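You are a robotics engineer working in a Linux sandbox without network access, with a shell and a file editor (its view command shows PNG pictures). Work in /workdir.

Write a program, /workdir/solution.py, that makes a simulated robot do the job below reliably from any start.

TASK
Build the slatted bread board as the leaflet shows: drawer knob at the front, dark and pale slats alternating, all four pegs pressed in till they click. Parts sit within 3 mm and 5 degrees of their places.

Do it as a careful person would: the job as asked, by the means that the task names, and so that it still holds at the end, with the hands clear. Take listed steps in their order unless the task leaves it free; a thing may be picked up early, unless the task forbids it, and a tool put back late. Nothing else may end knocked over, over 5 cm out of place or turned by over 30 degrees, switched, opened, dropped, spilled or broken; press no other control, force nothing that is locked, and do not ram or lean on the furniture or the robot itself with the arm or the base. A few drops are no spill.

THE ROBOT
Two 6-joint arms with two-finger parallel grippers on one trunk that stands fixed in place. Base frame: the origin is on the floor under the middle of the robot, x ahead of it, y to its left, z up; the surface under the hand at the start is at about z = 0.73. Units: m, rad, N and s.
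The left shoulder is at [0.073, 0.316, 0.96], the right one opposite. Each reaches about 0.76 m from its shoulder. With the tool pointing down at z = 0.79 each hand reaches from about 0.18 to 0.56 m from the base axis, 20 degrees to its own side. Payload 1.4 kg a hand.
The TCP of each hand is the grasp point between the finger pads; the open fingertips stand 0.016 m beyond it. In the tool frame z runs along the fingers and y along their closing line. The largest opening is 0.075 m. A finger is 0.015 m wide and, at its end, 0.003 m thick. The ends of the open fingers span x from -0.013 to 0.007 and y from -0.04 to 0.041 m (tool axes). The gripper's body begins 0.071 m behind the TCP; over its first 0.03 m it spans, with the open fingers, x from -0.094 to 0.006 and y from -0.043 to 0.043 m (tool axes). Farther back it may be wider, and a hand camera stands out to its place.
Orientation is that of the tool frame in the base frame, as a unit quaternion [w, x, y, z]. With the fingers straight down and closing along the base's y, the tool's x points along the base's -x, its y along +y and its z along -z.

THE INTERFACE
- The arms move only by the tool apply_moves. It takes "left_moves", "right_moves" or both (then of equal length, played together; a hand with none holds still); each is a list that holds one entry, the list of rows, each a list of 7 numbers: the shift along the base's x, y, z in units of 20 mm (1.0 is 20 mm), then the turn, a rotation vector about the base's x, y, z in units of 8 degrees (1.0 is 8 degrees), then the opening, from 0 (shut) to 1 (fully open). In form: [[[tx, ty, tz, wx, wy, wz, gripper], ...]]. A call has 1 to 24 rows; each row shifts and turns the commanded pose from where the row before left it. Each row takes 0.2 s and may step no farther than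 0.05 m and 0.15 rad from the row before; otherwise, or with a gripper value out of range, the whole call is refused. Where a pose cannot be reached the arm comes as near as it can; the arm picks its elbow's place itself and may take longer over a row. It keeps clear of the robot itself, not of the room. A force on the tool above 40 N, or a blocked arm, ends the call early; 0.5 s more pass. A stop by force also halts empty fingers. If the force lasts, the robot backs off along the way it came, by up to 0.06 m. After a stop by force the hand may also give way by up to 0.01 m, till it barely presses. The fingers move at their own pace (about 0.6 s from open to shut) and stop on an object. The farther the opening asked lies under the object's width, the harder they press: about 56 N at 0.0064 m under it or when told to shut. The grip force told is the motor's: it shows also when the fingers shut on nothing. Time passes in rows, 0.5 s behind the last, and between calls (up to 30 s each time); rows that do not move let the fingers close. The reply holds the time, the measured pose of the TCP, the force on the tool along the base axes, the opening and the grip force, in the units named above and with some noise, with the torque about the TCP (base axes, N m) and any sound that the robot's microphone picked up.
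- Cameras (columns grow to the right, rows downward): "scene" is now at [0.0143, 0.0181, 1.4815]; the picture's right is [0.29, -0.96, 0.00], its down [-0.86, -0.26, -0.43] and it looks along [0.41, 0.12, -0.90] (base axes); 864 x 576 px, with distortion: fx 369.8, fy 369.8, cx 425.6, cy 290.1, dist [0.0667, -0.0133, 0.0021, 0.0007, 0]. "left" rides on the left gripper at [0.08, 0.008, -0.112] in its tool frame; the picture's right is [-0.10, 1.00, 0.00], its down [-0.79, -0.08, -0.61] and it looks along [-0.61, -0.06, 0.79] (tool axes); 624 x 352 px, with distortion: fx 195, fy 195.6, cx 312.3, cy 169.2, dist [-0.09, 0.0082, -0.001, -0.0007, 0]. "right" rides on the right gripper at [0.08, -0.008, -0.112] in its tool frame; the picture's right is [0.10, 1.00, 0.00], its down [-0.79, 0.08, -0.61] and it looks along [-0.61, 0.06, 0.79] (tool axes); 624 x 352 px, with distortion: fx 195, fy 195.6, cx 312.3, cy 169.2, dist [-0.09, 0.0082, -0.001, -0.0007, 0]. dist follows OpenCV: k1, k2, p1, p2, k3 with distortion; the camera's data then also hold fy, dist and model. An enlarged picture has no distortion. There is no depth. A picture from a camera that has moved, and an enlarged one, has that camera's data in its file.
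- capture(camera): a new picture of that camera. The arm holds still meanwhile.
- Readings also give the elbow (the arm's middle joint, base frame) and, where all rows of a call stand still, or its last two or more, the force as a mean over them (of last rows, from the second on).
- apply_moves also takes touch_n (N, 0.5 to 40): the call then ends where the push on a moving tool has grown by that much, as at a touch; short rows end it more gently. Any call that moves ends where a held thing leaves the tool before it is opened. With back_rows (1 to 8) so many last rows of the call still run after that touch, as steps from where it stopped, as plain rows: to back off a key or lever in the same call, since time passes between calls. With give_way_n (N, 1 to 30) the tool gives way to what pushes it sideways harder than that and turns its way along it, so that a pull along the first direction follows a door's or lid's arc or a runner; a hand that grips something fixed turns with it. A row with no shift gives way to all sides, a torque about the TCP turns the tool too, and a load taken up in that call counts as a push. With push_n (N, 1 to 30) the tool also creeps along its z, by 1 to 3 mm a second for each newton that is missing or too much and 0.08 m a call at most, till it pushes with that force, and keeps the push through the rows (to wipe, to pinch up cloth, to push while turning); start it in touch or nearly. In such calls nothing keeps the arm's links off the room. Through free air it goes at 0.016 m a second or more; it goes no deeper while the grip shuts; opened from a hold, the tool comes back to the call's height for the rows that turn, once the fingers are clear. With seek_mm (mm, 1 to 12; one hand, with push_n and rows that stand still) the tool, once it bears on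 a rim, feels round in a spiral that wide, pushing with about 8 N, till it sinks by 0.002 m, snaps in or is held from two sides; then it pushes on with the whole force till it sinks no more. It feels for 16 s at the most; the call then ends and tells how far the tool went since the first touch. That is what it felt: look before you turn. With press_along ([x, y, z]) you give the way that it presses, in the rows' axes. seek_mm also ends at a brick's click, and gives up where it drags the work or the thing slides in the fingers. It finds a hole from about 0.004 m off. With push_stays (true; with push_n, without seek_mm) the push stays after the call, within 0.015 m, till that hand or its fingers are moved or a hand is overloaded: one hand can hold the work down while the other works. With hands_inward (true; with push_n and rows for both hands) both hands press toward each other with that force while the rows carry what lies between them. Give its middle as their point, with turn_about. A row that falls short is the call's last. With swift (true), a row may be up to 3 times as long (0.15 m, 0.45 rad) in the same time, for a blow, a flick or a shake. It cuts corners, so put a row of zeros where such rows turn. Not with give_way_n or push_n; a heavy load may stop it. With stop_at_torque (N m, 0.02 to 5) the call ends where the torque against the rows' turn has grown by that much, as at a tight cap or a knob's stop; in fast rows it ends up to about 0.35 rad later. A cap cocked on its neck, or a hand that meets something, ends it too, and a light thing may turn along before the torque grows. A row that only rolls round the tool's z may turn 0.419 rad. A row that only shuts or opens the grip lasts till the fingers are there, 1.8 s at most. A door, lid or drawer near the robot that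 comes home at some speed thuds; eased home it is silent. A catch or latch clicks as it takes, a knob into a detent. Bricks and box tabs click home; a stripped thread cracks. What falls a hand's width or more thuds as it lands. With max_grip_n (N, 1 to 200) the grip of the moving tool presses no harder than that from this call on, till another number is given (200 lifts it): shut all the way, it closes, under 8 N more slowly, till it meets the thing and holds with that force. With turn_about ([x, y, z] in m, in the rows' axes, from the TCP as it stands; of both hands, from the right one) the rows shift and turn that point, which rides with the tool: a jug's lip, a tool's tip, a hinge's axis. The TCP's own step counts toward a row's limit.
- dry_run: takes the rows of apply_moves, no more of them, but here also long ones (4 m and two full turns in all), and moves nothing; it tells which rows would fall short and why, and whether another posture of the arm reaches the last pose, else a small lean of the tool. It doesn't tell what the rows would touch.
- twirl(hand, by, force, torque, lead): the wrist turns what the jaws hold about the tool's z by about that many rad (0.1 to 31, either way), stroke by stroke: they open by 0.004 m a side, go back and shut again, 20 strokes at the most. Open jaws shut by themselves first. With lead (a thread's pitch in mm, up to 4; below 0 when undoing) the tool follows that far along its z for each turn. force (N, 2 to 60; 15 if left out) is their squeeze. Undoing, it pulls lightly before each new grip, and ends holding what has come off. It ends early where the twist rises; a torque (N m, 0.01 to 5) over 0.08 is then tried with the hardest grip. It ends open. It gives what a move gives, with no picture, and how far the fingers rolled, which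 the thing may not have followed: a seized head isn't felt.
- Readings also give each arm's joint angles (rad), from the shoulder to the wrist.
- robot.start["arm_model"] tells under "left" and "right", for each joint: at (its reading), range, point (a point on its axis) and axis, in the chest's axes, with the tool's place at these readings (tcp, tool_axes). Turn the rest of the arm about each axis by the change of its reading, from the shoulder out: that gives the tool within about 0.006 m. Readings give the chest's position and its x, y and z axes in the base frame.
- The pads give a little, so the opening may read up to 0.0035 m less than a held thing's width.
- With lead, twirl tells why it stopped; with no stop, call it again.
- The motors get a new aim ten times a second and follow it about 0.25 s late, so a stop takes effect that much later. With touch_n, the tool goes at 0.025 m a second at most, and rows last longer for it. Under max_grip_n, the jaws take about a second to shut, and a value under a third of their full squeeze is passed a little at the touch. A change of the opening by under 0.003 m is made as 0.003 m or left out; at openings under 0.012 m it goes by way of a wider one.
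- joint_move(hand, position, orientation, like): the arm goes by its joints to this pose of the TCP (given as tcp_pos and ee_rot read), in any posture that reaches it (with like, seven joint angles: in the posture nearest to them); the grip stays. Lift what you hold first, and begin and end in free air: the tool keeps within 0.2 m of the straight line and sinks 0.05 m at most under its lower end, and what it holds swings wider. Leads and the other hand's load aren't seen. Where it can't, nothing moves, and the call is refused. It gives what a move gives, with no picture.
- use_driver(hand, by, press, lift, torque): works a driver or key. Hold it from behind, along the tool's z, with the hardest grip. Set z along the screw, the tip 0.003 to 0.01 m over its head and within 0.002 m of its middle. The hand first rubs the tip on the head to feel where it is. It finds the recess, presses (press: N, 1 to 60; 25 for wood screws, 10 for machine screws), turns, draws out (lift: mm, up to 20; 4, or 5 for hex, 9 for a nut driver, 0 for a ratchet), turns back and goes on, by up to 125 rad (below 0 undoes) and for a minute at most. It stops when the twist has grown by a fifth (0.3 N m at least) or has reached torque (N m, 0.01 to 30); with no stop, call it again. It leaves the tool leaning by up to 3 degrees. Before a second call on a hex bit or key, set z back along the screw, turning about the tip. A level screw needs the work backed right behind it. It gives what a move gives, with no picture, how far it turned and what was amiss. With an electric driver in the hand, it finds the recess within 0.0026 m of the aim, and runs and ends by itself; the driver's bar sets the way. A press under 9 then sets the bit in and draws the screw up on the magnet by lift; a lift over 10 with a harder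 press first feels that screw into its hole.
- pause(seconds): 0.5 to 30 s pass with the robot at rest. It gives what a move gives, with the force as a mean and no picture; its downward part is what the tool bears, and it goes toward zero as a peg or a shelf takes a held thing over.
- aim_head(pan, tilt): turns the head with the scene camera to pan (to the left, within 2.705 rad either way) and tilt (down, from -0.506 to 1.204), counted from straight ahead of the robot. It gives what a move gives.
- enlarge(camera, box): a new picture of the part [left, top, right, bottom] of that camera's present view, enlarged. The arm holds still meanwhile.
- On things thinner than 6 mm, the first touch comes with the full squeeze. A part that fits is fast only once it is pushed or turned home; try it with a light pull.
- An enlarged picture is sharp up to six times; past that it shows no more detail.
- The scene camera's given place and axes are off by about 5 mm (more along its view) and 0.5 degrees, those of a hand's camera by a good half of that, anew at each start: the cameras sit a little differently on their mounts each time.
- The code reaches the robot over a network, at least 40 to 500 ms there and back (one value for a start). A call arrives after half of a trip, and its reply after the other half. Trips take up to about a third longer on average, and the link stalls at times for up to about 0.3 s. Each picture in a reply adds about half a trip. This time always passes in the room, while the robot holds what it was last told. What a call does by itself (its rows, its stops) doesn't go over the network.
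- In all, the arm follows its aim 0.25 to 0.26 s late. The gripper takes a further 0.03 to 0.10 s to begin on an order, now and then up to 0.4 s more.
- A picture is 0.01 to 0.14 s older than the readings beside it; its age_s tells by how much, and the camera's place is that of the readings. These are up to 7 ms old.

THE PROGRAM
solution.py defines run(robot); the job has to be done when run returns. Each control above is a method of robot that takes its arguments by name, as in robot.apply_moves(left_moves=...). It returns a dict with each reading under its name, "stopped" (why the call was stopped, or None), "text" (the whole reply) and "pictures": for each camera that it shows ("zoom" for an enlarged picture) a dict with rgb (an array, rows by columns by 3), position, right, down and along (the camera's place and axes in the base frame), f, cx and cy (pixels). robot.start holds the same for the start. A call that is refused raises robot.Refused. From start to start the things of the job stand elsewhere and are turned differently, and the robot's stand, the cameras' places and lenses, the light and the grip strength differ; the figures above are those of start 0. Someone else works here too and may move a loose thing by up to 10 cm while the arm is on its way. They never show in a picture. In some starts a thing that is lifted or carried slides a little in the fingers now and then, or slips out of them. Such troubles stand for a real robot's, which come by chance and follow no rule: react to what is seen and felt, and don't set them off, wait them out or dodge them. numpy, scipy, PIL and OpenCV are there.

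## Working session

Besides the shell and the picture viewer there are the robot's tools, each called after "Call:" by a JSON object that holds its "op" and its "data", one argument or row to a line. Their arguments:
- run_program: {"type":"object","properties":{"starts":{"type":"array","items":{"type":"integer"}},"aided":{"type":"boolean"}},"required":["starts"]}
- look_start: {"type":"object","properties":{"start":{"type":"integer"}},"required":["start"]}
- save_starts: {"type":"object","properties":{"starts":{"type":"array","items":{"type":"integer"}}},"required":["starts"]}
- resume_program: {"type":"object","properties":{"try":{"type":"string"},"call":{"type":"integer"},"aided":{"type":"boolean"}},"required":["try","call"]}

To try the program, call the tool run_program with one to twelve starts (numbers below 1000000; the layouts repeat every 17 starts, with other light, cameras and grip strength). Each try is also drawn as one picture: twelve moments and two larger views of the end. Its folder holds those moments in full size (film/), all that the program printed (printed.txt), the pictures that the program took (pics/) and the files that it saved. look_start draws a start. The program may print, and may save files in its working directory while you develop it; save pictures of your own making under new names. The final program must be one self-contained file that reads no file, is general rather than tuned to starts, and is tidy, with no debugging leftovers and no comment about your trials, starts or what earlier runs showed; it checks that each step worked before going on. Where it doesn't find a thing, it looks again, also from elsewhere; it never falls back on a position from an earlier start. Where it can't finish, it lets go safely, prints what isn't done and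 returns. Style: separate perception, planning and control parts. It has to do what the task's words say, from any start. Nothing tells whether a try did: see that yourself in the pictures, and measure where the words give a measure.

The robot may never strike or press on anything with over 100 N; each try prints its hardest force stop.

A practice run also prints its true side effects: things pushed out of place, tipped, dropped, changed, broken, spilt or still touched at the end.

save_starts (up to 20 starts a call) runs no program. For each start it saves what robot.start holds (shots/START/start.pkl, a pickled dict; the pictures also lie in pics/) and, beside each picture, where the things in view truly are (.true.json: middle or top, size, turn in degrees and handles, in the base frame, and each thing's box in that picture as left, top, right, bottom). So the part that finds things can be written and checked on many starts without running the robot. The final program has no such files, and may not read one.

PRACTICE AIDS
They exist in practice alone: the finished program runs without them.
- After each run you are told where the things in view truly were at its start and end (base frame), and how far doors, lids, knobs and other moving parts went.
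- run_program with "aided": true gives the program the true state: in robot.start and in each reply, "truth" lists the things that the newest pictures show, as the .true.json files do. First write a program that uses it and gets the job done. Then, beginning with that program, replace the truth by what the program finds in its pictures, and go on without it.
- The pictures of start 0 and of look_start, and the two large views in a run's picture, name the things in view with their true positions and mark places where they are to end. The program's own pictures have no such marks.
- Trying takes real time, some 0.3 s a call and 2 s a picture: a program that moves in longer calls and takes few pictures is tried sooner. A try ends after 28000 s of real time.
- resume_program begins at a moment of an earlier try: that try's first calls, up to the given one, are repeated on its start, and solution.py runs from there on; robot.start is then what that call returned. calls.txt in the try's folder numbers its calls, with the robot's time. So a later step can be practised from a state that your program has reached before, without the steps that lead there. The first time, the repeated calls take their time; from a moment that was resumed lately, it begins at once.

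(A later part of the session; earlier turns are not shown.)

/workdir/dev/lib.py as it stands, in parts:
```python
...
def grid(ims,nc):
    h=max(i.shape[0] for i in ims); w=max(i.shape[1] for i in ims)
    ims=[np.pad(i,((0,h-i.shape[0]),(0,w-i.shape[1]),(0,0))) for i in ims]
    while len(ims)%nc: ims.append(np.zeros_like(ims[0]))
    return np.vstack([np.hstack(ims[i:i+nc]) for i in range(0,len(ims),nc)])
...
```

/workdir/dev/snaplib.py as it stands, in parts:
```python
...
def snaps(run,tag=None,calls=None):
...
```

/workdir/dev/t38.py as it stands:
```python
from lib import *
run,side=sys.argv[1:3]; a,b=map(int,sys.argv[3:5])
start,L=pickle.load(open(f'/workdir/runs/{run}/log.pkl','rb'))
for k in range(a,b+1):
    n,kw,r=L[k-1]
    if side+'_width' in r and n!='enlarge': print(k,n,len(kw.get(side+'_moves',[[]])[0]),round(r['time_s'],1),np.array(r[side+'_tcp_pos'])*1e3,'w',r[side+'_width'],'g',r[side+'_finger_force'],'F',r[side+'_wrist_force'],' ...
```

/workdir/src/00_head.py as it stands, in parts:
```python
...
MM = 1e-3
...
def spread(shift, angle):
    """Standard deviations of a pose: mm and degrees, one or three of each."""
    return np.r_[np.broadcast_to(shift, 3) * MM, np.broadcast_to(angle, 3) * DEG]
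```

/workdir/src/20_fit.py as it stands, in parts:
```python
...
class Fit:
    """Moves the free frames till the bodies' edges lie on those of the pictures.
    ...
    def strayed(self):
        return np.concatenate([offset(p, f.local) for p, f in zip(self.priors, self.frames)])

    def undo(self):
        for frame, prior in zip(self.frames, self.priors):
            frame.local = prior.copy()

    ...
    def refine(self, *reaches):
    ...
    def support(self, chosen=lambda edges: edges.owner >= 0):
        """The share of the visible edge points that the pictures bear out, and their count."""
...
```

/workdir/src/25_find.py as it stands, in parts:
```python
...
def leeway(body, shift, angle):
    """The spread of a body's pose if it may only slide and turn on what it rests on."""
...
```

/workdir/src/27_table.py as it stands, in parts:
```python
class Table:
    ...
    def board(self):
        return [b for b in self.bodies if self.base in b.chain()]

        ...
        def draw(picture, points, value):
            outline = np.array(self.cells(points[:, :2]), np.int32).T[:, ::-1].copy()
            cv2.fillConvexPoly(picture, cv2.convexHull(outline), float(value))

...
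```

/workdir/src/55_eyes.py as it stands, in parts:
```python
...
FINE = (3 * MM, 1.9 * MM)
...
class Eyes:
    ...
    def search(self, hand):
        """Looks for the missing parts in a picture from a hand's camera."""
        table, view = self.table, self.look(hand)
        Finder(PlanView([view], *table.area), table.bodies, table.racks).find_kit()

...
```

```bash
cd /workdir && cat dev/t52.py dev/t51.py dev/mock.py dev/snaplib.py dev/lib.py; ls runs runs/011* | head -60
```

```text
from lib import *
def jac(k,q):
    T=k.forward(q); J=[]
    for e in np.eye(6):
        B=k.forward(q+1e-5*e); J.append(np.r_[B[:3,3]-T[:3,3],rotvec(B@inverse(T))]/1e-5)
    return np.array(J).T
rows=[]
for run in sys.argv[1:]:
    S,L=pickle.load(open(f'/workdir/runs/{run}/log.pkl','rb'))
    chest=pose(S["chest position"],np.array(S["chest axes"]).T)
    for side in ('left','right'):
        m=S['arm_model'][side]; k=Kinematics(m,chest); C=chest@pose(m['tcp'],np.array(m['tool_axes']).T); ok=True
        for i,(n,kw,r) in enumerate(L):
            if n!='apply_moves' or side+'_moves' not in kw: continue
            T=pose(r[side+'_tcp_pos'],from_quaternion(r[side+'_ee_rot'])); q=k.joints(T)
            for x in np.array(kw[side+'_moves'][0]): C[:3,3]+=x[:3]*0.02; C[:3,:3]=rotation(x[3:6]*8*DEG)@C[:3,:3]
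            if r['stopped'] or 'push_n' in kw: ok=False
            if not ok: break
            W=np.r_[r[side+'_wrist_force'],r[side+'_torque']]
            rows.append(np.r_[k.joints(C)-q,-jac(k,q).T@W,W,(C[:3,3]-T[:3,3]),i+1,int(run.split('start')[1])])
    del S,L
X=np.array(rows); np.save('/tmp/k2.npy',X); print(len(X))
from lib import *
run=sys.argv[1]; a,b=map(int,sys.argv[2:4])
S,L=pickle.load(open(f'/workdir/runs/{run}/log.pkl','rb'))
for k in range(a,b+1):
    n,kw,r=L[k-1]
    if 'push_n' not in kw and n=='apply_moves' and k not in (a,b): continue
    t=[x for x in r.get('truth',[]) if 'peg' in x['name']]
    side='left' if 'left_moves' in kw else 'right'
    print(k,n,kw.get('push_n'),r.get('heard'),[(np.round(np.array(x['centre'])*1e3,1).tolist(),x['tilt']) for x in t])
print([x for x in r['truth'] if 'peg' in x['name']][:1])
# Kinematic dry run of the job's logic: perfect arms, no pictures.
from t16 import *
import lib,random
class Fake:
    Refused=KeyError
    def __init__(s,job,fail): s.job=job; s.t=0; s.calls=0; s.worst=[]; s.fail=fail
    def apply_moves(s,**kw):
        s.calls+=1
        for h in s.job.hands:
            rows=kw.get(h.side+'_moves')
            if not rows: continue
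            T=h.reading.copy(); room=9; gap=9
            for r in rows[0]:
                assert np.linalg.norm(r[:3])*0.02<=0.05 and np.linalg.norm(r[3:6])*8*DEG<=0.15 and 0<=r[6]<=1,r
                T=pose(T[:3,3]+np.array(r[:3])*0.02,rotation(np.array(r[3:6])*8*DEG)@T[:3,:3]); s.t+=0.2
                room=min(room,float(h.model.room(h.model.true(T))))
                if h.opening>0 or h.load: gap=min(gap,s.job.planner.gap(carry(h.model.true(T),gripper_points(h.load_width if h.load else h.opening)[0]),0,[h.load]))
            s.t+=0.8
            if room<-0.015 or gap<-1*MM: print('    ! room %.3f gap %.1f'%(room,gap/MM),[f.name for f in traceback.extract_stack()[-8:-1]])
            w=h.opening if h.opening>0 else s.job.width
            v=rotvec(T); a=np.linalg.norm(v)
            return {h.side+'_tcp_pos':T[:3,3],h.side+'_ee_rot':np.r_[np.cos(a/2),unit(v)*np.sin(a/2)],h.side+'_width':w,h.side+'_elbow':[0.1,0,1.2],'stopped':None,'text':'click' if 'push_n' in kw else '',h.side+'_wrist_force':[0,0,0]}
import traceback
def mock(run,fail=0.0,verbose=True):
    job=load_map(run); rb=Fake(job,fail); job.width=0; job.robot=rb
    for h in job.hands:
        h.robot=rb; h.calibrated=True; h.command=h.reading
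    e=job.eyes
    def look(*a,**k): rb.t+=0.7
    e.look=look; e.find_part=lambda *a:True; e.mind_neighbours=e.survey=e.search=lambda *a:None; e.find_load=lambda *a:True; e.second_view=lambda h:[]
    e.find_depth=lambda *a:0.9; e.view_table=lambda **k:True; e.stray_of=lambda p:0.9
    g=job.skills.grip
    def grip(m): job.width=m.width; g(m)
    job.skills.grip=grip
    ib=job.skills.is_below
    job.skills.is_below=lambda *a: ib(*a) and random.random()>=fail
    lib.note=lambda *w: print(' ',round(rb.t),*[round(x,1) if isinstance(x,float) else x for x in w]) if w[0] in ('SETBACK','SLIDE') or (verbose and w[0] in ('MOVE','DRAG')) else None
    t=time.time(); ok=job.work(); print(run,ok,'sim',round(rb.t),'calls',rb.calls,'cpu',round(time.time()-t))
    if not ok: job.give_up()
if __name__=='__main__':
    for r in sys.argv[2:]: mock(r,float(sys.argv[1]),len(sys.argv)==3)
from lib import *
import lib,copy,functools
Shape.__deepcopy__=lambda s,memo:s
class Old:
    def __new__(cls,*a): o=object.__new__(cls); o.t=a; return o
class U(pickle.Unpickler):
    def find_class(s,m,n):
        if m=='lib': return lib.__dict__.get(n,Old)
        return super().find_class(m,n)
def lit(v):
    if isinstance(v,(list,tuple)): return [lit(x) for x in v]
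    if isinstance(v,View) and v.image is None: v.image=cv2.GaussianBlur(v.rgb.astype(np.float32),(0,0),0.7)
    return v
class Snap: pass
def snaps(run,tag=None,calls=None):
    for k,name,d in U(open(f'/workdir/snaps/{run}.pkl','rb')).load():
        if (tag and name not in tag.split()) or (calls and k not in calls): continue
        s=Snap(); s.__dict__.update(d); s.k,s.tag,s.run=k,name,run
        for v in [s.view,*s.args,*s.tiles]: lit(v)
        for b in s.table.bodies:
            if b.kind in SHAPES: b.shape=SHAPES[b.kind]
        s.eyes=Eyes(None,s.hands,s.table); s.eyes.tiles,s.eyes.scene=s.tiles,s.scene
        s.planner=Planner(s.hands,s.table); s.skills=Skills(s.hands,s.table,s.eyes,s.planner)
        yield s
def snap(run,tag,k): return next(snaps(run,tag,[k]))
def say(*w): print('  ',*[np.round(x,2) if isinstance(x,(float,np.ndarray,tuple)) else x for x in w])
def label(im,t): cv2.putText(im,t,(5,18),0,0.5,(0,0,0),3); cv2.putText(im,t,(5,18),0,0.5,(0,255,255),1); return im
R10=['010_start%d'%s for s in (1,3,6,7,8,9,11,14,15,16)]
R11=['011_start%d'%s for s in (17,18,19,21,22,23,25,29,30,31,33)]
NAME={v:k for k,v in KIND.items()}
@functools.lru_cache(2)
def truths(run):
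    f=f'/workdir/snaps/{run}.truth'
    if not os.path.exists(f):
        S,L=pickle.load(open(f'/workdir/runs/{run}/log.pkl','rb'))
        pickle.dump([r.get('truth',[]) for r in [S]+[x[2] for x in L]],open(f,'wb'))
    return pickle.load(open(f,'rb'))
def true_base(run,k):
    T=truths(run)
    for j in sorted(range(len(T)),key=lambda j:(j>k)*1000+abs(j-k)):
        for t in T[j]:
            if 'base' in t['name']: return t
def true_centre(s,part):
    """true centre of the like thing nearest to part, in the model's room frame (anchored on the base)"""
    B=true_base(s.run,s.k); b=s.table.base.T
    yaw=yaw_of(b); dy=(B['yaw']*DEG-yaw+np.pi/2)%np.pi-np.pi/2
    dy=0 if abs(dy)<1.2*DEG else dy
    M=flat_pose(*b[:2,3],TABLE_Z,-dy)@inverse(flat_pose(*B['centre'][:2],TABLE_Z,0))
    c=[(carry(M,t['centre']),t) for t in truths(s.run)[s.k] if t['name']==NAME[part.kind]]
    return min(c,key=lambda x:np.linalg.norm(x[0]-part.centre),default=(None,None))
def error(s,part):
    c,t=true_centre(s,part)
    if c is None: return None
    R=part.T[:3,:3] if part.kind!='peg' else np.eye(3)
    return np.r_[(part.centre-c)@R/MM,np.degrees(np.arccos(np.clip(part.T[2,2],-1,1)))-t['tilt']]
import glob,os,pickle,json,time,sys
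os.environ.setdefault('OMP_NUM_THREADS','1'); os.environ.setdefault('OPENBLAS_NUM_THREADS','1')
for _f in sorted(glob.glob('/workdir/src/*.py')): exec(compile(open(_f).read(),_f,'exec'))
np.set_printoptions(precision=2,suppress=True,linewidth=170)
def draw(fit,k=0,sc=2):
    e=fit.edges[k]; im=cv2.resize(e.view.rgb[:,:,::-1],None,fx=sc,fy=sc,interpolation=cv2.INTER_CUBIC)
    d,w=e.peaks(); mv=e.linearise([])[0]
    ok=((np.abs(d-mv[:,None])<2.2*e.noise[:,None])&(w>0.3)).any(1)
    for uv,o in zip(e.uv+mv[:,None]*e.normal,ok):
        cv2.circle(im,tuple(np.round(((uv+0.5)*sc-0.5)*8).astype(int)),10,(0,255,0) if o else (255,0,255),-1,cv2.LINE_AA,3)
    return im
def grid(ims,nc):
    h=max(i.shape[0] for i in ims); w=max(i.shape[1] for i in ims)
    ims=[np.pad(i,((0,h-i.shape[0]),(0,w-i.shape[1]),(0,0))) for i in ims]
    while len(ims)%nc: ims.append(np.zeros_like(ims[0]))
    return np.vstack([np.hstack(ims[i:i+nc]) for i in range(0,len(ims),nc)])
KIND={'bread board base':'base','notched rail':'rail','back rail':'back','crumb drawer':'drawer','dark slat':'dark','pale slat':'pale','keeper strip':'keeper','locking peg':'peg'}
def truth_bodies(truth):
    out=[]
    for t in truth:
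        k=KIND[t['name']]
        if t['tilt']>1: continue
        a=t['yaw']*DEG+(np.pi/2 if k in('back','dark','pale') else 0)
        T=flat_pose(t['centre'][0],t['centre'][1],t['foot_top_z'][0],a)
        if k=='drawer': T=T@pose((0,0.0195,0))
        out.append(Body(k,T))
    return out
def six(v): return np.r_[v[:3]*1e3,v[3:]/DEG]
def undist(p):
    K=np.array([[p['f'],0,p['cx']],[0,p['fy'],p['cy']],[0,0,1]]); K2=K.copy(); K2[1,1]=p['f']
    return dict(p,rgb=cv2.undistort(p['rgb'],K,np.array(p['dist'],float),None,K2))
def survey_tiles(tiles,verbose=True):
    cam=Frame(camera_pose(tiles[0])); views=[View(p,cam) for p in tiles]
    area=(0.15,-0.56),(0.72,0.70); B=[]; F=Finder(PlanView(views,*area),B); t=time.time()
    F.find('mat',2,0.35); F.find('base',1,0.45)
    free={cam:spread(5,0.5)}; free.update({b:leeway(b,5,2) for b in B})
    f=Fit(views,B,free).refine(5*MM,3*MM,1.9*MM)
    F.plan=PlanView(views,*area); F.find_kit()
    free={cam:spread(5,0.5)}; free.update({b:leeway(b,5,2) for b in B})
    f=Fit(views,B,free).refine(3*MM,1.9*MM)
    if verbose:
        print('time',time.time()-t,F.plan.mat_hue,six(f.strayed()[:6]))
        for b in B: print(b.kind,b.centre*1e3,round(yaw_of(b.T)/DEG,1),round(angle_between(b.T[:3,2],UP)/DEG,1),np.round(f.support([b]),2))
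    return cam,views,B,f
def compare(B,truth):
    out=[]
    for t in truth:
        c=[b for b in B if b.kind==KIND[t['name']]]
        if not c: out.append((t['name'],None)); continue
        b=min(c,key=lambda b:np.linalg.norm(b.centre-t['centre'])); out.append((t['name'],(b.centre-t['centre'])*1e3))
    return out
def wire(view,bodies,sc=2,im=None,col=(0,255,255)):
    if im is None: im=cv2.resize(view.rgb[:,:,::-1],None,fx=sc,fy=sc,interpolation=cv2.INTER_CUBIC)
    for b in bodies:
        pts,_=outline_points(view,b,3)
        if not len(pts): continue
        W=carry(b.T,pts); ok=view.shows(W); uv,d=view.project(W[ok])
        if not len(uv): continue
        met=cast(view.frame.T[:3,3],view.rays(uv),bodies)[0]
        for p in uv[met>d-0.002]: cv2.circle(im,tuple(np.round(((p+0.5)*sc-0.5)*8).astype(int)),5,col,-1,cv2.LINE_AA,3)
    return im
runs:
002_start1
003_start0
004_start0
005_start10
005_start11
005_start13
005_start4
006_start2
007_start12
007_start2
007_start7
008_start0
008_start12
008_start2
008_start7
009_start0
009_start10
009_start13
009_start2
009_start4
009_start5
010_start1
010_start11
010_start14
010_start15
010_start16
010_start3
010_start6
010_start7
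010_start8
010_start9
011_start17
011_start18
011_start19
011_start21
011_start22
011_start23
011_start25
011_start27
011_start29
011_start30
011_start31
011_start33

runs/011_start17:
calls.txt
film
film.png
log.pkl
notes.txt
pics
printed.txt
solution.py

runs/011_start18:
calls.txt
film
film.png
log.pkl
```

```bash
cd /workdir/dev && cat > t62.py <<'E'
from lib import *
import collections,re
H=collections.Counter(); ST=collections.Counter(); ex=None
for run in sys.argv[1:]:
    S,L=pickle.load(open(f'/workdir/runs/{run}/log.pkl','rb'))
    for i,(n,kw,r) in enumerate(L):
        if r.get('heard'): H[str(r['heard'])]+=1; ex=r if 'snap' in str(r['heard']) else ex
        if r.get('stopped'): ST[re.sub(r'[\d.]+','#',r['stopped'])]+=1
        if 'reach' in r['text']: print(run,i+1,r['stopped'],[l for l in r['text'].split('\n') if 'reach' in l])
    del S,L
print(H); print(ST)
if ex: print([k for k in ex]); print(ex['text'][:1500])
E
python3 t62.py 011_start17 011_start33 011_start19 011_start25 011_start31; cat t60.py; grep -h -A12 " press " ../runs/011_start25/notes.txt | head -60
```

```text
011_start33 180 None ["left hand out of reach, approached as far as the arm can: row 1 (row 1: the arm would meet the robot's body; short by 0.003 m and 0.0 rad)"]
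011_start33 181 None ["left hand out of reach, approached as far as the arm can: row 2 (row 2: the arm would meet the robot's body; short by 0.004 m and 0.0 rad)"]
011_start33 190 None ["left hand out of reach, approached as far as the arm can: row 4 (row 4: the arm would meet the robot's body; short by 0.004 m and 0.0 rad)"]
011_start33 192 None ["left hand out of reach, approached as far as the arm can: row 1 (row 1: the arm would meet the robot's body; short by 0.005 m and 0.0 rad)"]
011_start33 193 None ["left hand out of reach, approached as far as the arm can: row 2 (row 2: the arm would meet the robot's body; short by 0.005 m and 0.0 rad)"]
011_start33 203 None ["left hand out of reach, approached as far as the arm can: row 3 (row 3: the arm would meet the robot's body; short by 0.031 m and 0.07 rad)"]
011_start33 208 None ["left hand out of reach, approached as far as the arm can: row 3 (row 3: the arm would meet the robot's body; short by 0.018 m and 0.035 rad)"]
011_start33 211 None ["left hand out of reach, approached as far as the arm can: row 3 (row 3: the arm would meet the robot's body; short by 0.034 m and 0.087 rad)"]
011_start33 216 None ["left hand out of reach, approached as far as the arm can: row 3 (row 3: the arm would meet the robot's body; short by 0.005 m and 0.017 rad)"]
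011_start33 219 None ["left hand out of reach, approached as far as the arm can: row 3 (row 3: the arm would meet the robot's body; short by 0.031 m and 0.087 rad)"]
Counter({'snap': 3})
Counter({'stopped in row # (left hand): the force on the tool passed its limit at # N (the readings are from after the stop); the commanded pose is now the measured one': 1, 'stopped in row # (right hand): the force on the tool passed its limit at # N (the readings are from after the stop); the commanded pose is now the measured one': 1, "stopped in row # (right hand): the force on the tool changed by as much as was asked; the commanded pose now lies on the row's line, as far along as the tool got": 1})
['stopped', 'text', 'time_s', 'left_tcp_pos', 'left_ee_rot', 'left_wrist_force', 'left_mean force', 'left_torque', 'left_width', 'left_finger_force', 'left_joint angles', 'left_elbow', 'right_tcp_pos', 'right_ee_rot', 'right_wrist_force', 'right_mean force', 'right_torque', 'right_width', 'right_finger_force', 'right_joint angles', 'right_elbow', "left joints allow a turn about the tool's z of", 'chest position', 'chest axes', 'head pan, tilt', 'heard', 'truth', 'pictures']
time_s: 683.6
left_tcp_pos: [0.2958, 0.1642, 0.814]
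left_ee_rot: [0.097, 0.708, 0.691, -0.11]
left_wrist_force: [-2.0, 2.2, 23.2]
left_mean force: [-1.72, 0.98, 17.13]
left_torque: [0.12, -0.04, -0.01]
left_width: 0.0
left_finger_force: 45.2
left_joint angles: [0.499, 0.182, 0.0, 2.318, 0.52, 1.304, -1.079]
left_elbow: [0.12, 0.2679, 1.22]
right_tcp_pos: [0.3244, -0.3055, 1.1487]
right_ee_rot: [0.441, 0.0, 0.897, -0.008]
right_wrist_force: [-0.9, -0.4, -0.5]
right_mean force: [0.08, 0.19, 0.11]
right_torque: [0.02, 0.01, -0.01]
right_width: 0.0
right_finger_force: 44.3
right_joint angles: [-0.017, -0.51, 0.0, 1.733, 1.005, 1.571, -0.017]
right_elbow: [-0.0489, -0.2979, 1.1901]
left joints allow a turn about the tool's z of: [0.873, -3.316]
chest position: [-0.0003, -0.0001, 0.96]
chest axes: [[1.0, 0.0, 0.0003], [0.0, 1.0, 0.0001], [-0.0003, -0.0001, 1.0]]
head pan, tilt: [0.15, 1.101]
heard: snap
from lib import *
import re
for run in sys.argv[1:]:
    S,L=pickle.load(open(f'/workdir/runs/{run}/log.pkl','rb')); last=-9
    for i,(n,kw,r) in enumerate(L):
        t=[l for l in r['text'].split('truth')[0].split('\n') if 'reach' in l]
        if t:
            side='left' if 'left_moves' in kw else 'right'
            T=pose(r[side+'_tcp_pos'],from_quaternion(r[side+'_ee_rot']))
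            if i-last>3: print(run[:3],run[9:],i+1,side[0],'tcp',(T[:3,3]*1e3).round(),'cam',(carry(T,(0.09,0,-0.115))*1e3).round(),np.array(r[side+'_joint angles'])[[0,1,3,4,5,6]],re.sub(r'\s+',' ',t[0])[:int(os.environ.get('N',0))])
            last=i
    del S,L
```

```bash
cd /workdir/runs && for s in 23 21 19 22; do echo "== $s"; grep -n -B7 -E "SETBACK (a part isn't|a peg isn't|something holds)" 011_start$s/notes.txt | cut -c1-130 | tail -34; done
```

```text
== 23
182-275 432 second [  0.5 618. ] [ 0.4  0.6 -0.1]
183-275 432 held 0.80 [45 35] [-0.3  0.2 -0.5 -0.3  2.1  0. ]
184-275 432 peck [0. 0. 0.] hole [-3.4  1.5] peg [1.2 1.5] 0.79 ray [-3.6 -8.2]
185-277 437 felt [ 0.7 -0.7  9.6]
186-278 437 gate 14.00 [ 0.1 -1.4  9.4]
187-282 443 depth 0.74 [-88.1 -98.3  31.3]
188-284 450 board 0.41 [0. 0. 0. 0. 0. 0.]
189:284 450 SETBACK a part isn't in its place
== 21
213-292 405 pressed 26 [-88.8  96.9  67.2] [ 0.4  0.3 -0.3] [-2.3  0.7 26.5]
214-293 408 pressed 30 [-88.9  93.8  62.2] [ 0.9  0.3 -0.8] [-2.1  0.5 29.6]
215-295 410 depth 0.81 [-88.2  97.7   6.5]
216-297 413 seen base 0.76 [  0.8 252. ] [ 0.2  0.4  0.  -0.  -0.   0.1]
217-297 413 depth 0.44 [ 88.2 -98.8  16.5]
218-301 418 seen base 0.72 [  0.7 272. ] [-1.  -0.8 -0.  -0.   0.   0.3]
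219-301 418 depth 0.35 [ 88.3 -98.5  10.7]
220:301 418 SETBACK a peg isn't where it was
== 19
341-465 662 check keeper 0.97 [0.2 0.2 0. ]
342-465 662 depth 0.55 [90.3 97.7 34. ]
343-465 662 depth 0.94 [-88.9  97.   32.1]
344-465 662 depth 0.79 [ 87.1 -98.3  30.4]
345-465 662 depth 0.94 [-88.6 -98.2   7. ]
346-467 671 seen base 0.68 [  0.7 318. ] [-0.8  0.3 -0.   0.  -0.  -0. ]
347-467 671 depth 0.35 [88.4 98.3 19. ]
348:467 671 SETBACK a peg isn't where it was
== 22
328-447 562 depth 0.86 [87.2 98.  30.5]
329-447 562 depth 0.88 [-88.2  97.7  33.3]
330-447 562 depth 0.72 [ 87.6 -96.9  29.3]
331-447 562 depth 0.82 [-88.9 -97.   29.7]
332-449 567 look? 0.18 751 [-5.6  5.9  1.3  0.4 -0.3  0.1]
333-449 567 seen base 0.73 [  0.7 287. ] [ 0.  -0.7  0.  -0.   0.  -0.4]
334-449 567 depth 0.79 [87.5 98.8 29.6]
335:450 570 SETBACK something holds the right hand back
```

```bash
cd /workdir/dev && cat snap.py t61.py t37.py t53.py
```

```text
# snapshots of the whole job just before chosen methods of a logged run (replayed with the run's own code)
import os,sys,pickle,copy,types
os.environ.setdefault('OMP_NUM_THREADS','1'); os.environ.setdefault('OPENBLAS_NUM_THREADS','1')
run=sys.argv[1]
src=open(f'/workdir/runs/{run}/solution.py').read()
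body,tail=src.split('# ======================= development only')
lib=types.ModuleType('lib'); sys.modules['lib']=lib
exec(compile(body,'run','exec'),lib.__dict__)
for line in tail.split('\n'):
    if line.startswith(('PATIENCE','del STEPS')): exec(line,lib.__dict__)
class Stop(BaseException): pass
class Replay:
    Refused=KeyError
    def __init__(s): s.start,s.L=pickle.load(open(f'/workdir/runs/{run}/log.pkl','rb')); s.k=0
    def __getattr__(s,name):
        if name.startswith('__'): raise AttributeError(name)
        def call(**kw):
            if s.k>=len(s.L): raise Stop()
            n,_,r=s.L[s.k]; s.k+=1
            if n!=name: print('diverged at',s.k,n,name); raise Stop()
            return r
        return call
    def __deepcopy__(s,memo): return None
lib.Shape.__deepcopy__=lambda s,memo:s
def view_copy(s,memo):
    v=lib.View.__new__(lib.View); v.__dict__.update(s.__dict__); v.frame=copy.deepcopy(s.frame,memo); v.image=None; return v
lib.View.__deepcopy__=view_copy
def hand_copy(s,memo):
    v=lib.Hand.__new__(lib.Hand); memo[id(s)]=v
    for k,x in s.__dict__.items(): v.__dict__[k]=x if k=='lens' else None if k in('robot','reply') else copy.deepcopy(x,memo)
    return v
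lib.Hand.__deepcopy__=hand_copy
r=Replay(); job=lib.Job(r); out=[]
def hook(cls,name):
    f=getattr(cls,name)
    def g(self,*a,**k):
        e=job.eyes
        out.append((r.k,name,copy.deepcopy(dict(table=job.table,hands=job.hands,tiles=e.tiles,scene=e.scene,done=job.done,checked=job.checked,args=a,kw=k,view=getattr(job,'last',None)))))
        return f(self,*a,**k)
    setattr(cls,name,g)
pic=lib.Hand.picture
def picture(s,*a,**k): job.last=pic(s,*a,**k); return job.last
lib.Hand.picture=picture
for cls,names in ((lib.Eyes,'find_part find_load find_depth survey follow_board mind_neighbours'),(lib.Planner,'goal_for move_for route'),(lib.Skills,'way_in pass_gate is_below grip let_go')):
    for n in names.split():
        if hasattr(cls,n): hook(cls,n)
try:
    if not job.work(): job.give_up()
except Stop: pass
pickle.dump(out,open(f'/workdir/snaps/{run}.pkl','wb')); print(run,len(out),r.k,len(r.L))
from snaplib import *
ims=[]
for a in sys.argv[3:]:
    run,k,*tag=a.split(':'); s=next(snaps(run if '_' in run else sys.argv[1]+'_start'+run,tag[0] if tag else None,[int(k)]))
    hand=next(h for h in s.hands if s.view.frame is h.camera)
    ims.append(label(wire(s.view,s.table.bodies+hand.bodies,float(sys.argv[2])),a))
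cv2.imwrite('../tmp/a.png',grid(ims,2))
# full overlay of the model before (yellow) find_load
from snaplib import *
import sys
run=sys.argv[1]; tag=sys.argv[2]; sc=float(sys.argv[3]); nc=int(sys.argv[4]); calls=list(map(int,sys.argv[5:])); ims=[]; last=None
for s in snaps(run,tag,calls):
    if s.k==last: continue
    last=s.k
    hand=next((a for a in s.args if isinstance(a,Hand)),None) or next(h for h in s.hands if s.view.frame is h.camera)
    ims.append(label(wire(s.view,s.table.bodies+hand.bodies,sc),str(s.k)))
cv2.imwrite('../tmp/a.png',grid(ims,nc))
# truth of named things relative to the base (base frame: x right, y back)
from lib import *
run,name=sys.argv[1:3]; calls=[]
for a in sys.argv[3:]: calls+=list(range(int(a.split('-')[0]),int(a.split('-')[-1])+1))
S,L=pickle.load(open(f'/workdir/runs/{run}/log.pkl','rb')); B=None
for k,r in enumerate([S]+[x[2] for x in L]):
    for t in r.get('truth',[]):
        if 'base' in t['name']: B=t
    if k in calls:
        yaw=(B['yaw']+90+90)%180-180; R=rotation(UP*yaw*DEG)
        out=[]
        for t in r.get('truth',[]):
            if name in t['name']:
                p=(np.array(t['centre'])-np.r_[B['centre'][:2],0.73])@R*1e3
                if name=='base': p=np.array(t['centre'])*1e3
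                if name=='base' or np.abs(p[:2]).max()<float(os.environ.get('R',140)): out.append('(%.0f %.0f %.0f) y%.0f t%d'%(*p,(t['yaw']-(yaw if name!='base' else 0)+90)%180-90,t['tilt']))
        print(k,L[k-1][0][:5],*out,r.get('heard') or '',r.get('stopped') or '')
```

```bash
cd /workdir/dev && python3 t61.py 011 1.0 21:301:find_depth 19:467:find_depth 22:449:find_depth 21:297:find_depth; python3 t53.py 011_start21 peg 282 297 301 | tail -3;  python3 t53.py 011_start19 peg 465 467; python3 t38.py 011_start22 right 447 451; grep -h " board " ../runs/01[01]_*/notes.txt | awk '{print $4}' | sort -n | awk '{a[NR]=$1} END{print NR; for(i=1;i<=25;i++) printf "%s ",a[i]; print "median",a[int(NR/2)]}'
```

```text
282 apply (88 97 61) y16 t1 (-88 99 62) y0 t0  
297 enlar (88 97 61) y16 t1 (-87 99 38) y0 t0  
301 enlar (89 98 61) y17 t2 (-87 99 38) y0 t0  
465 enlar (87 -99 60) y-39 t0 (91 97 62) y87 t6  
467 enlar (87 -99 60) y-39 t0 (91 97 62) y87 t6  
448 apply_moves 14 566.6 [508.9 -79.1 860.4] w 0.0 g 39.7 F [4.6, 2.5, 1.5] T [-0.02, 0.04, -0.04]  
450 apply_moves 7 569.5 [497.8 -82.7 831.9] w 0.0 g 39.4 F [1.9, 0.3, 12.1] T [0.08, -0.1, 0.03]  
451 apply_moves 15 573.1 [ 324.8 -302.9 1152.8] w 0.0 g 39.6 F [0.6, 2.0, 0.2] T [0.0, -0.01, -0.04]  
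150
the the the 0.16 0.22 0.23 0.25 0.41 0.50 0.55 0.55 0.58 0.58 0.60 0.60 0.61 0.62 0.62 0.63 0.63 0.64 0.64 0.64 0.64 0.65 median 0.75
```

View /workdir/tmp/a.png

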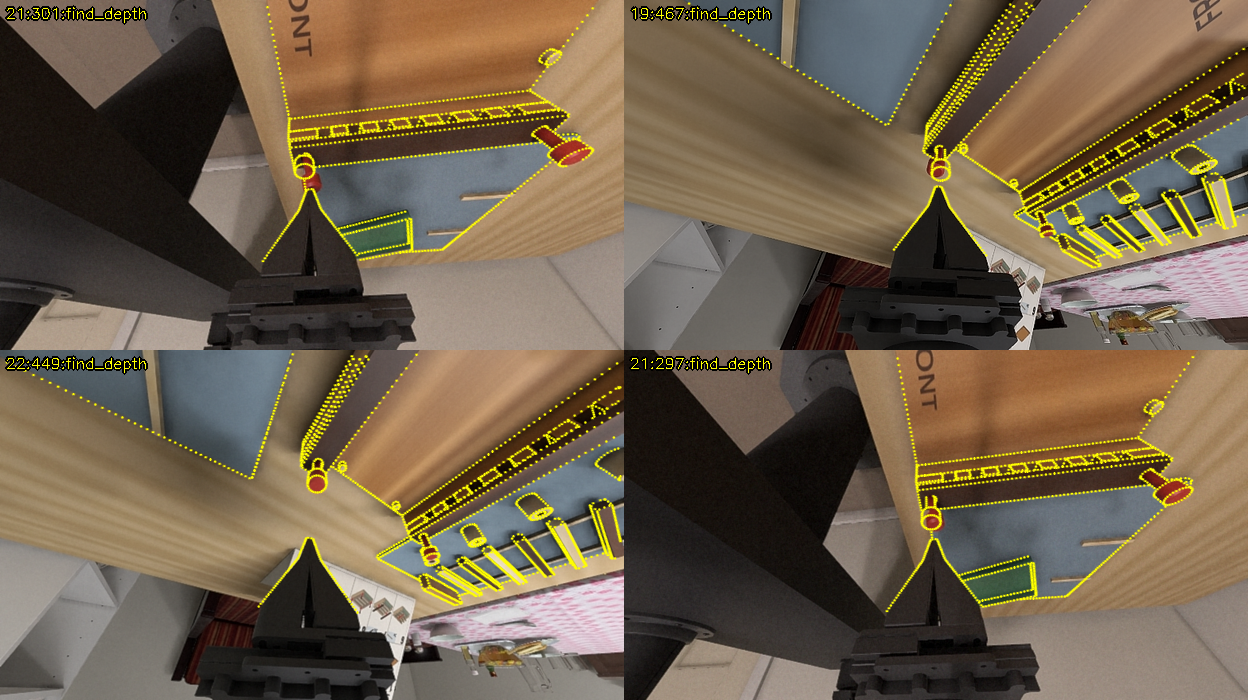

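```bash
cd /workdir/dev && grep -h -A1 " press " ../runs/011_*/notes.txt | grep pressed | cut -c1-100; tail -12 ../runs/011_start23/notes.txt | cut -c1-120; cat > t63.py <<'E'
from snaplib import *
ims=[]
for a in sys.argv[1:]:
    run,k=a.split(':'); s=next(snaps(run,'follow_board',[int(k)])); base=s.table.base
    fit=Fit(s.tiles,s.table.bodies,{base:leeway(base,7,4)},s.table.board())
    print(fit.refine(*FINE).support(),fit.strayed()/spread(1,1)); ims.append(draw(fit,0,1)); fit.undo()
    print(fit.search(22*MM,800).refine(5*MM,*FINE).support(),fit.strayed()/spread(1,1)); ims.append(draw(fit,0,1))
cv2.imwrite('../tmp/a.png',grid(ims,2))
E
python3 t63.py 011_start23:284
```

```text
407 538 pressed 6 [ 89.6 100.1  91.2] [ 0.1 -0.7  0. ] [ 2.5 -2.4  7.2]
425 569 pressed 6 [-88.   98.4  92.5] [-0.1 -0.1  0. ] [0.1 1.4 7.4]
442 601 pressed 6 [ 88.8 -98.2  93.5] [ 0.6 -0.1 -0.2] [-0.6 -0.6  7. ]
460 633 pressed 6 [-87.8 -97.2  94.7] [-0.2  0.   0. ] [ 0.9 -0.7  6.9]
483 677 pressed 6 [89.5 99.3 84.2] [ 0.1 -0.5  0. ] [-4.   2.   4.4]
399 546 pressed 6 [ 86.7 100.9  95.1] [ 0.1 -0.8 -0.1] [1.1 0.9 8.7]
418 580 pressed 6 [-86.7  99.9  94.6] [-0.  -0.1  0. ] [-2.6  0.7  5.9]
434 608 pressed 6 [ 88.1 -98.1  94.7] [ 0.1  0.  -0.1] [-0.2 -0.6  7. ]
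451 639 pressed 6 [-87.9 -98.   93.6] [-0.  -0.2 -0.1] [-0.1  1.2  7. ]
269 360 pressed 6 [88.6 99.2 95.5] [-0.1 -0.3  0. ] [ 1.8 -0.9  6.3]
287 392 pressed 6 [-87.8  99.   93.8] [-0.  0. -0.] [1.7 0.  7.2]
315 441 pressed 6 [ 89.7 100.4  93.4] [-0.  -0.6  0. ] [ 1.7 -0.5  6.9]
331 471 pressed 6 [-88.2  97.6  71.1] [0.  0.  0.2] [ 0.  -0.5  7.1]
349 502 pressed 6 [ 88.4 -95.6  94.5] [-0.2 -0.4 -0.1] [-1.1  0.   7.7]
365 531 pressed 6 [-88.5 -97.9  95.7] [-0.  -0.  -0.2] [0.2 0.7 7.6]
388 573 pressed 6 [89.1 99.3 92.8] [ 0.  -0.5  0. ] [1. 0. 7.]
405 604 pressed 6 [-88.4  98.1  70.9] [ 0. -0.  0.] [ 2.1 -0.4  6.1]
465 590 pressed 6 [86.7 97.  94.7] [ 0.2  0.  -0.3] [-1.7 -0.3  7.3]
484 625 pressed 6 [-86.6 100.2  93.9] [-0.1 -0.3 -0.1] [-3.1  1.   6.5]
502 655 pressed 6 [ 89.4 -97.9  93. ] [ 0.1 -0.  -0. ] [-1.   1.2  7.1]
518 683 pressed 6 [-87.6 -97.9  94.7] [-0.1 -0.2  0.1] [-1.9  0.7  6.1]
294 495 pressed 6 [ 86.2 101.1  95.1] [ 0.  -0.9 -0. ] [-1.4 -0.9  7. ]
312 534 pressed 6 [-86.7 100.1  94. ] [-0.1 -0.3 -0.1] [-0.9  1.7  6.7]
330 570 pressed 6 [ 88.  -96.8  90. ] [ 0.1 -0.3  0. ] [ 0.4 -2.2  7. ]
348 604 pressed 6 [-86.2 -95.8  95.5] [-0.2 -0.2  0.2] [ 1.7 -0.7  7.9]
371 650 pressed 6 [ 86.3 101.4  94.1] [-0.  -0.8 -0. ] [0.7 1.3 8.3]
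364 567 pressed 6 [ 86.7 100.4  94.3] [-0.1 -0.6  0.2] [3.3 2.8 6.6]
380 605 pressed 6 [-87.9  97.4  93.2] [-0.2 -0.   0. ] [ 1.6 -0.4  6.5]
398 640 pressed 6 [ 89.2 -97.1  93.2] [-0. -0.  0.] [ 0.2 -0.5  6.5]
414 672 pressed 6 [-87.5 -96.5  93. ] [-0.3 -0.2  0. ] [-0.1  0.3  5.4]
438 722 pressed 6 [ 86.7 100.2  93.4] [-0.  -0.4  0.1] [1.9 1.  8.8]
                                         ~~~~~~~~~~~~~~~~~^^^^^^^^^^^^^^^^^^^^^^
  File "solution.py", line 2286, in press
    hand.play([None] * 10, push_n=force, press_along=[0, 0, -1])
    ~~~~~~~~~^^^^^^^^^^^^^^^^^^^^^^^^^^^^^^^^^^^^^^^^^^^^^^^^^^^
  File "solution.py", line 1539, in play
    self.take_in(self.robot.apply_moves(**moves, **options))
                 ~~~~~~~~~~~~~~~~~~~~~~^^^^^^^^^^^^^^^^^^^^
  File "solution.py", line 2570, in call
    if time.time() - _T0 > LIMIT: raise RuntimeError('dev time limit')
                                  ^^^^^^^^^^^^^^^^^^^^^^^^^^^^^^^^^^^^
RuntimeError: dev time limit

(np.float64(0.46218487394957986), 714) [-0.05  0.73 -0.01  0.    0.01 -0.09]
(np.float64(0.406993006993007), 715) [2.93 0.43 0.01 0.01 0.   0.52]
```

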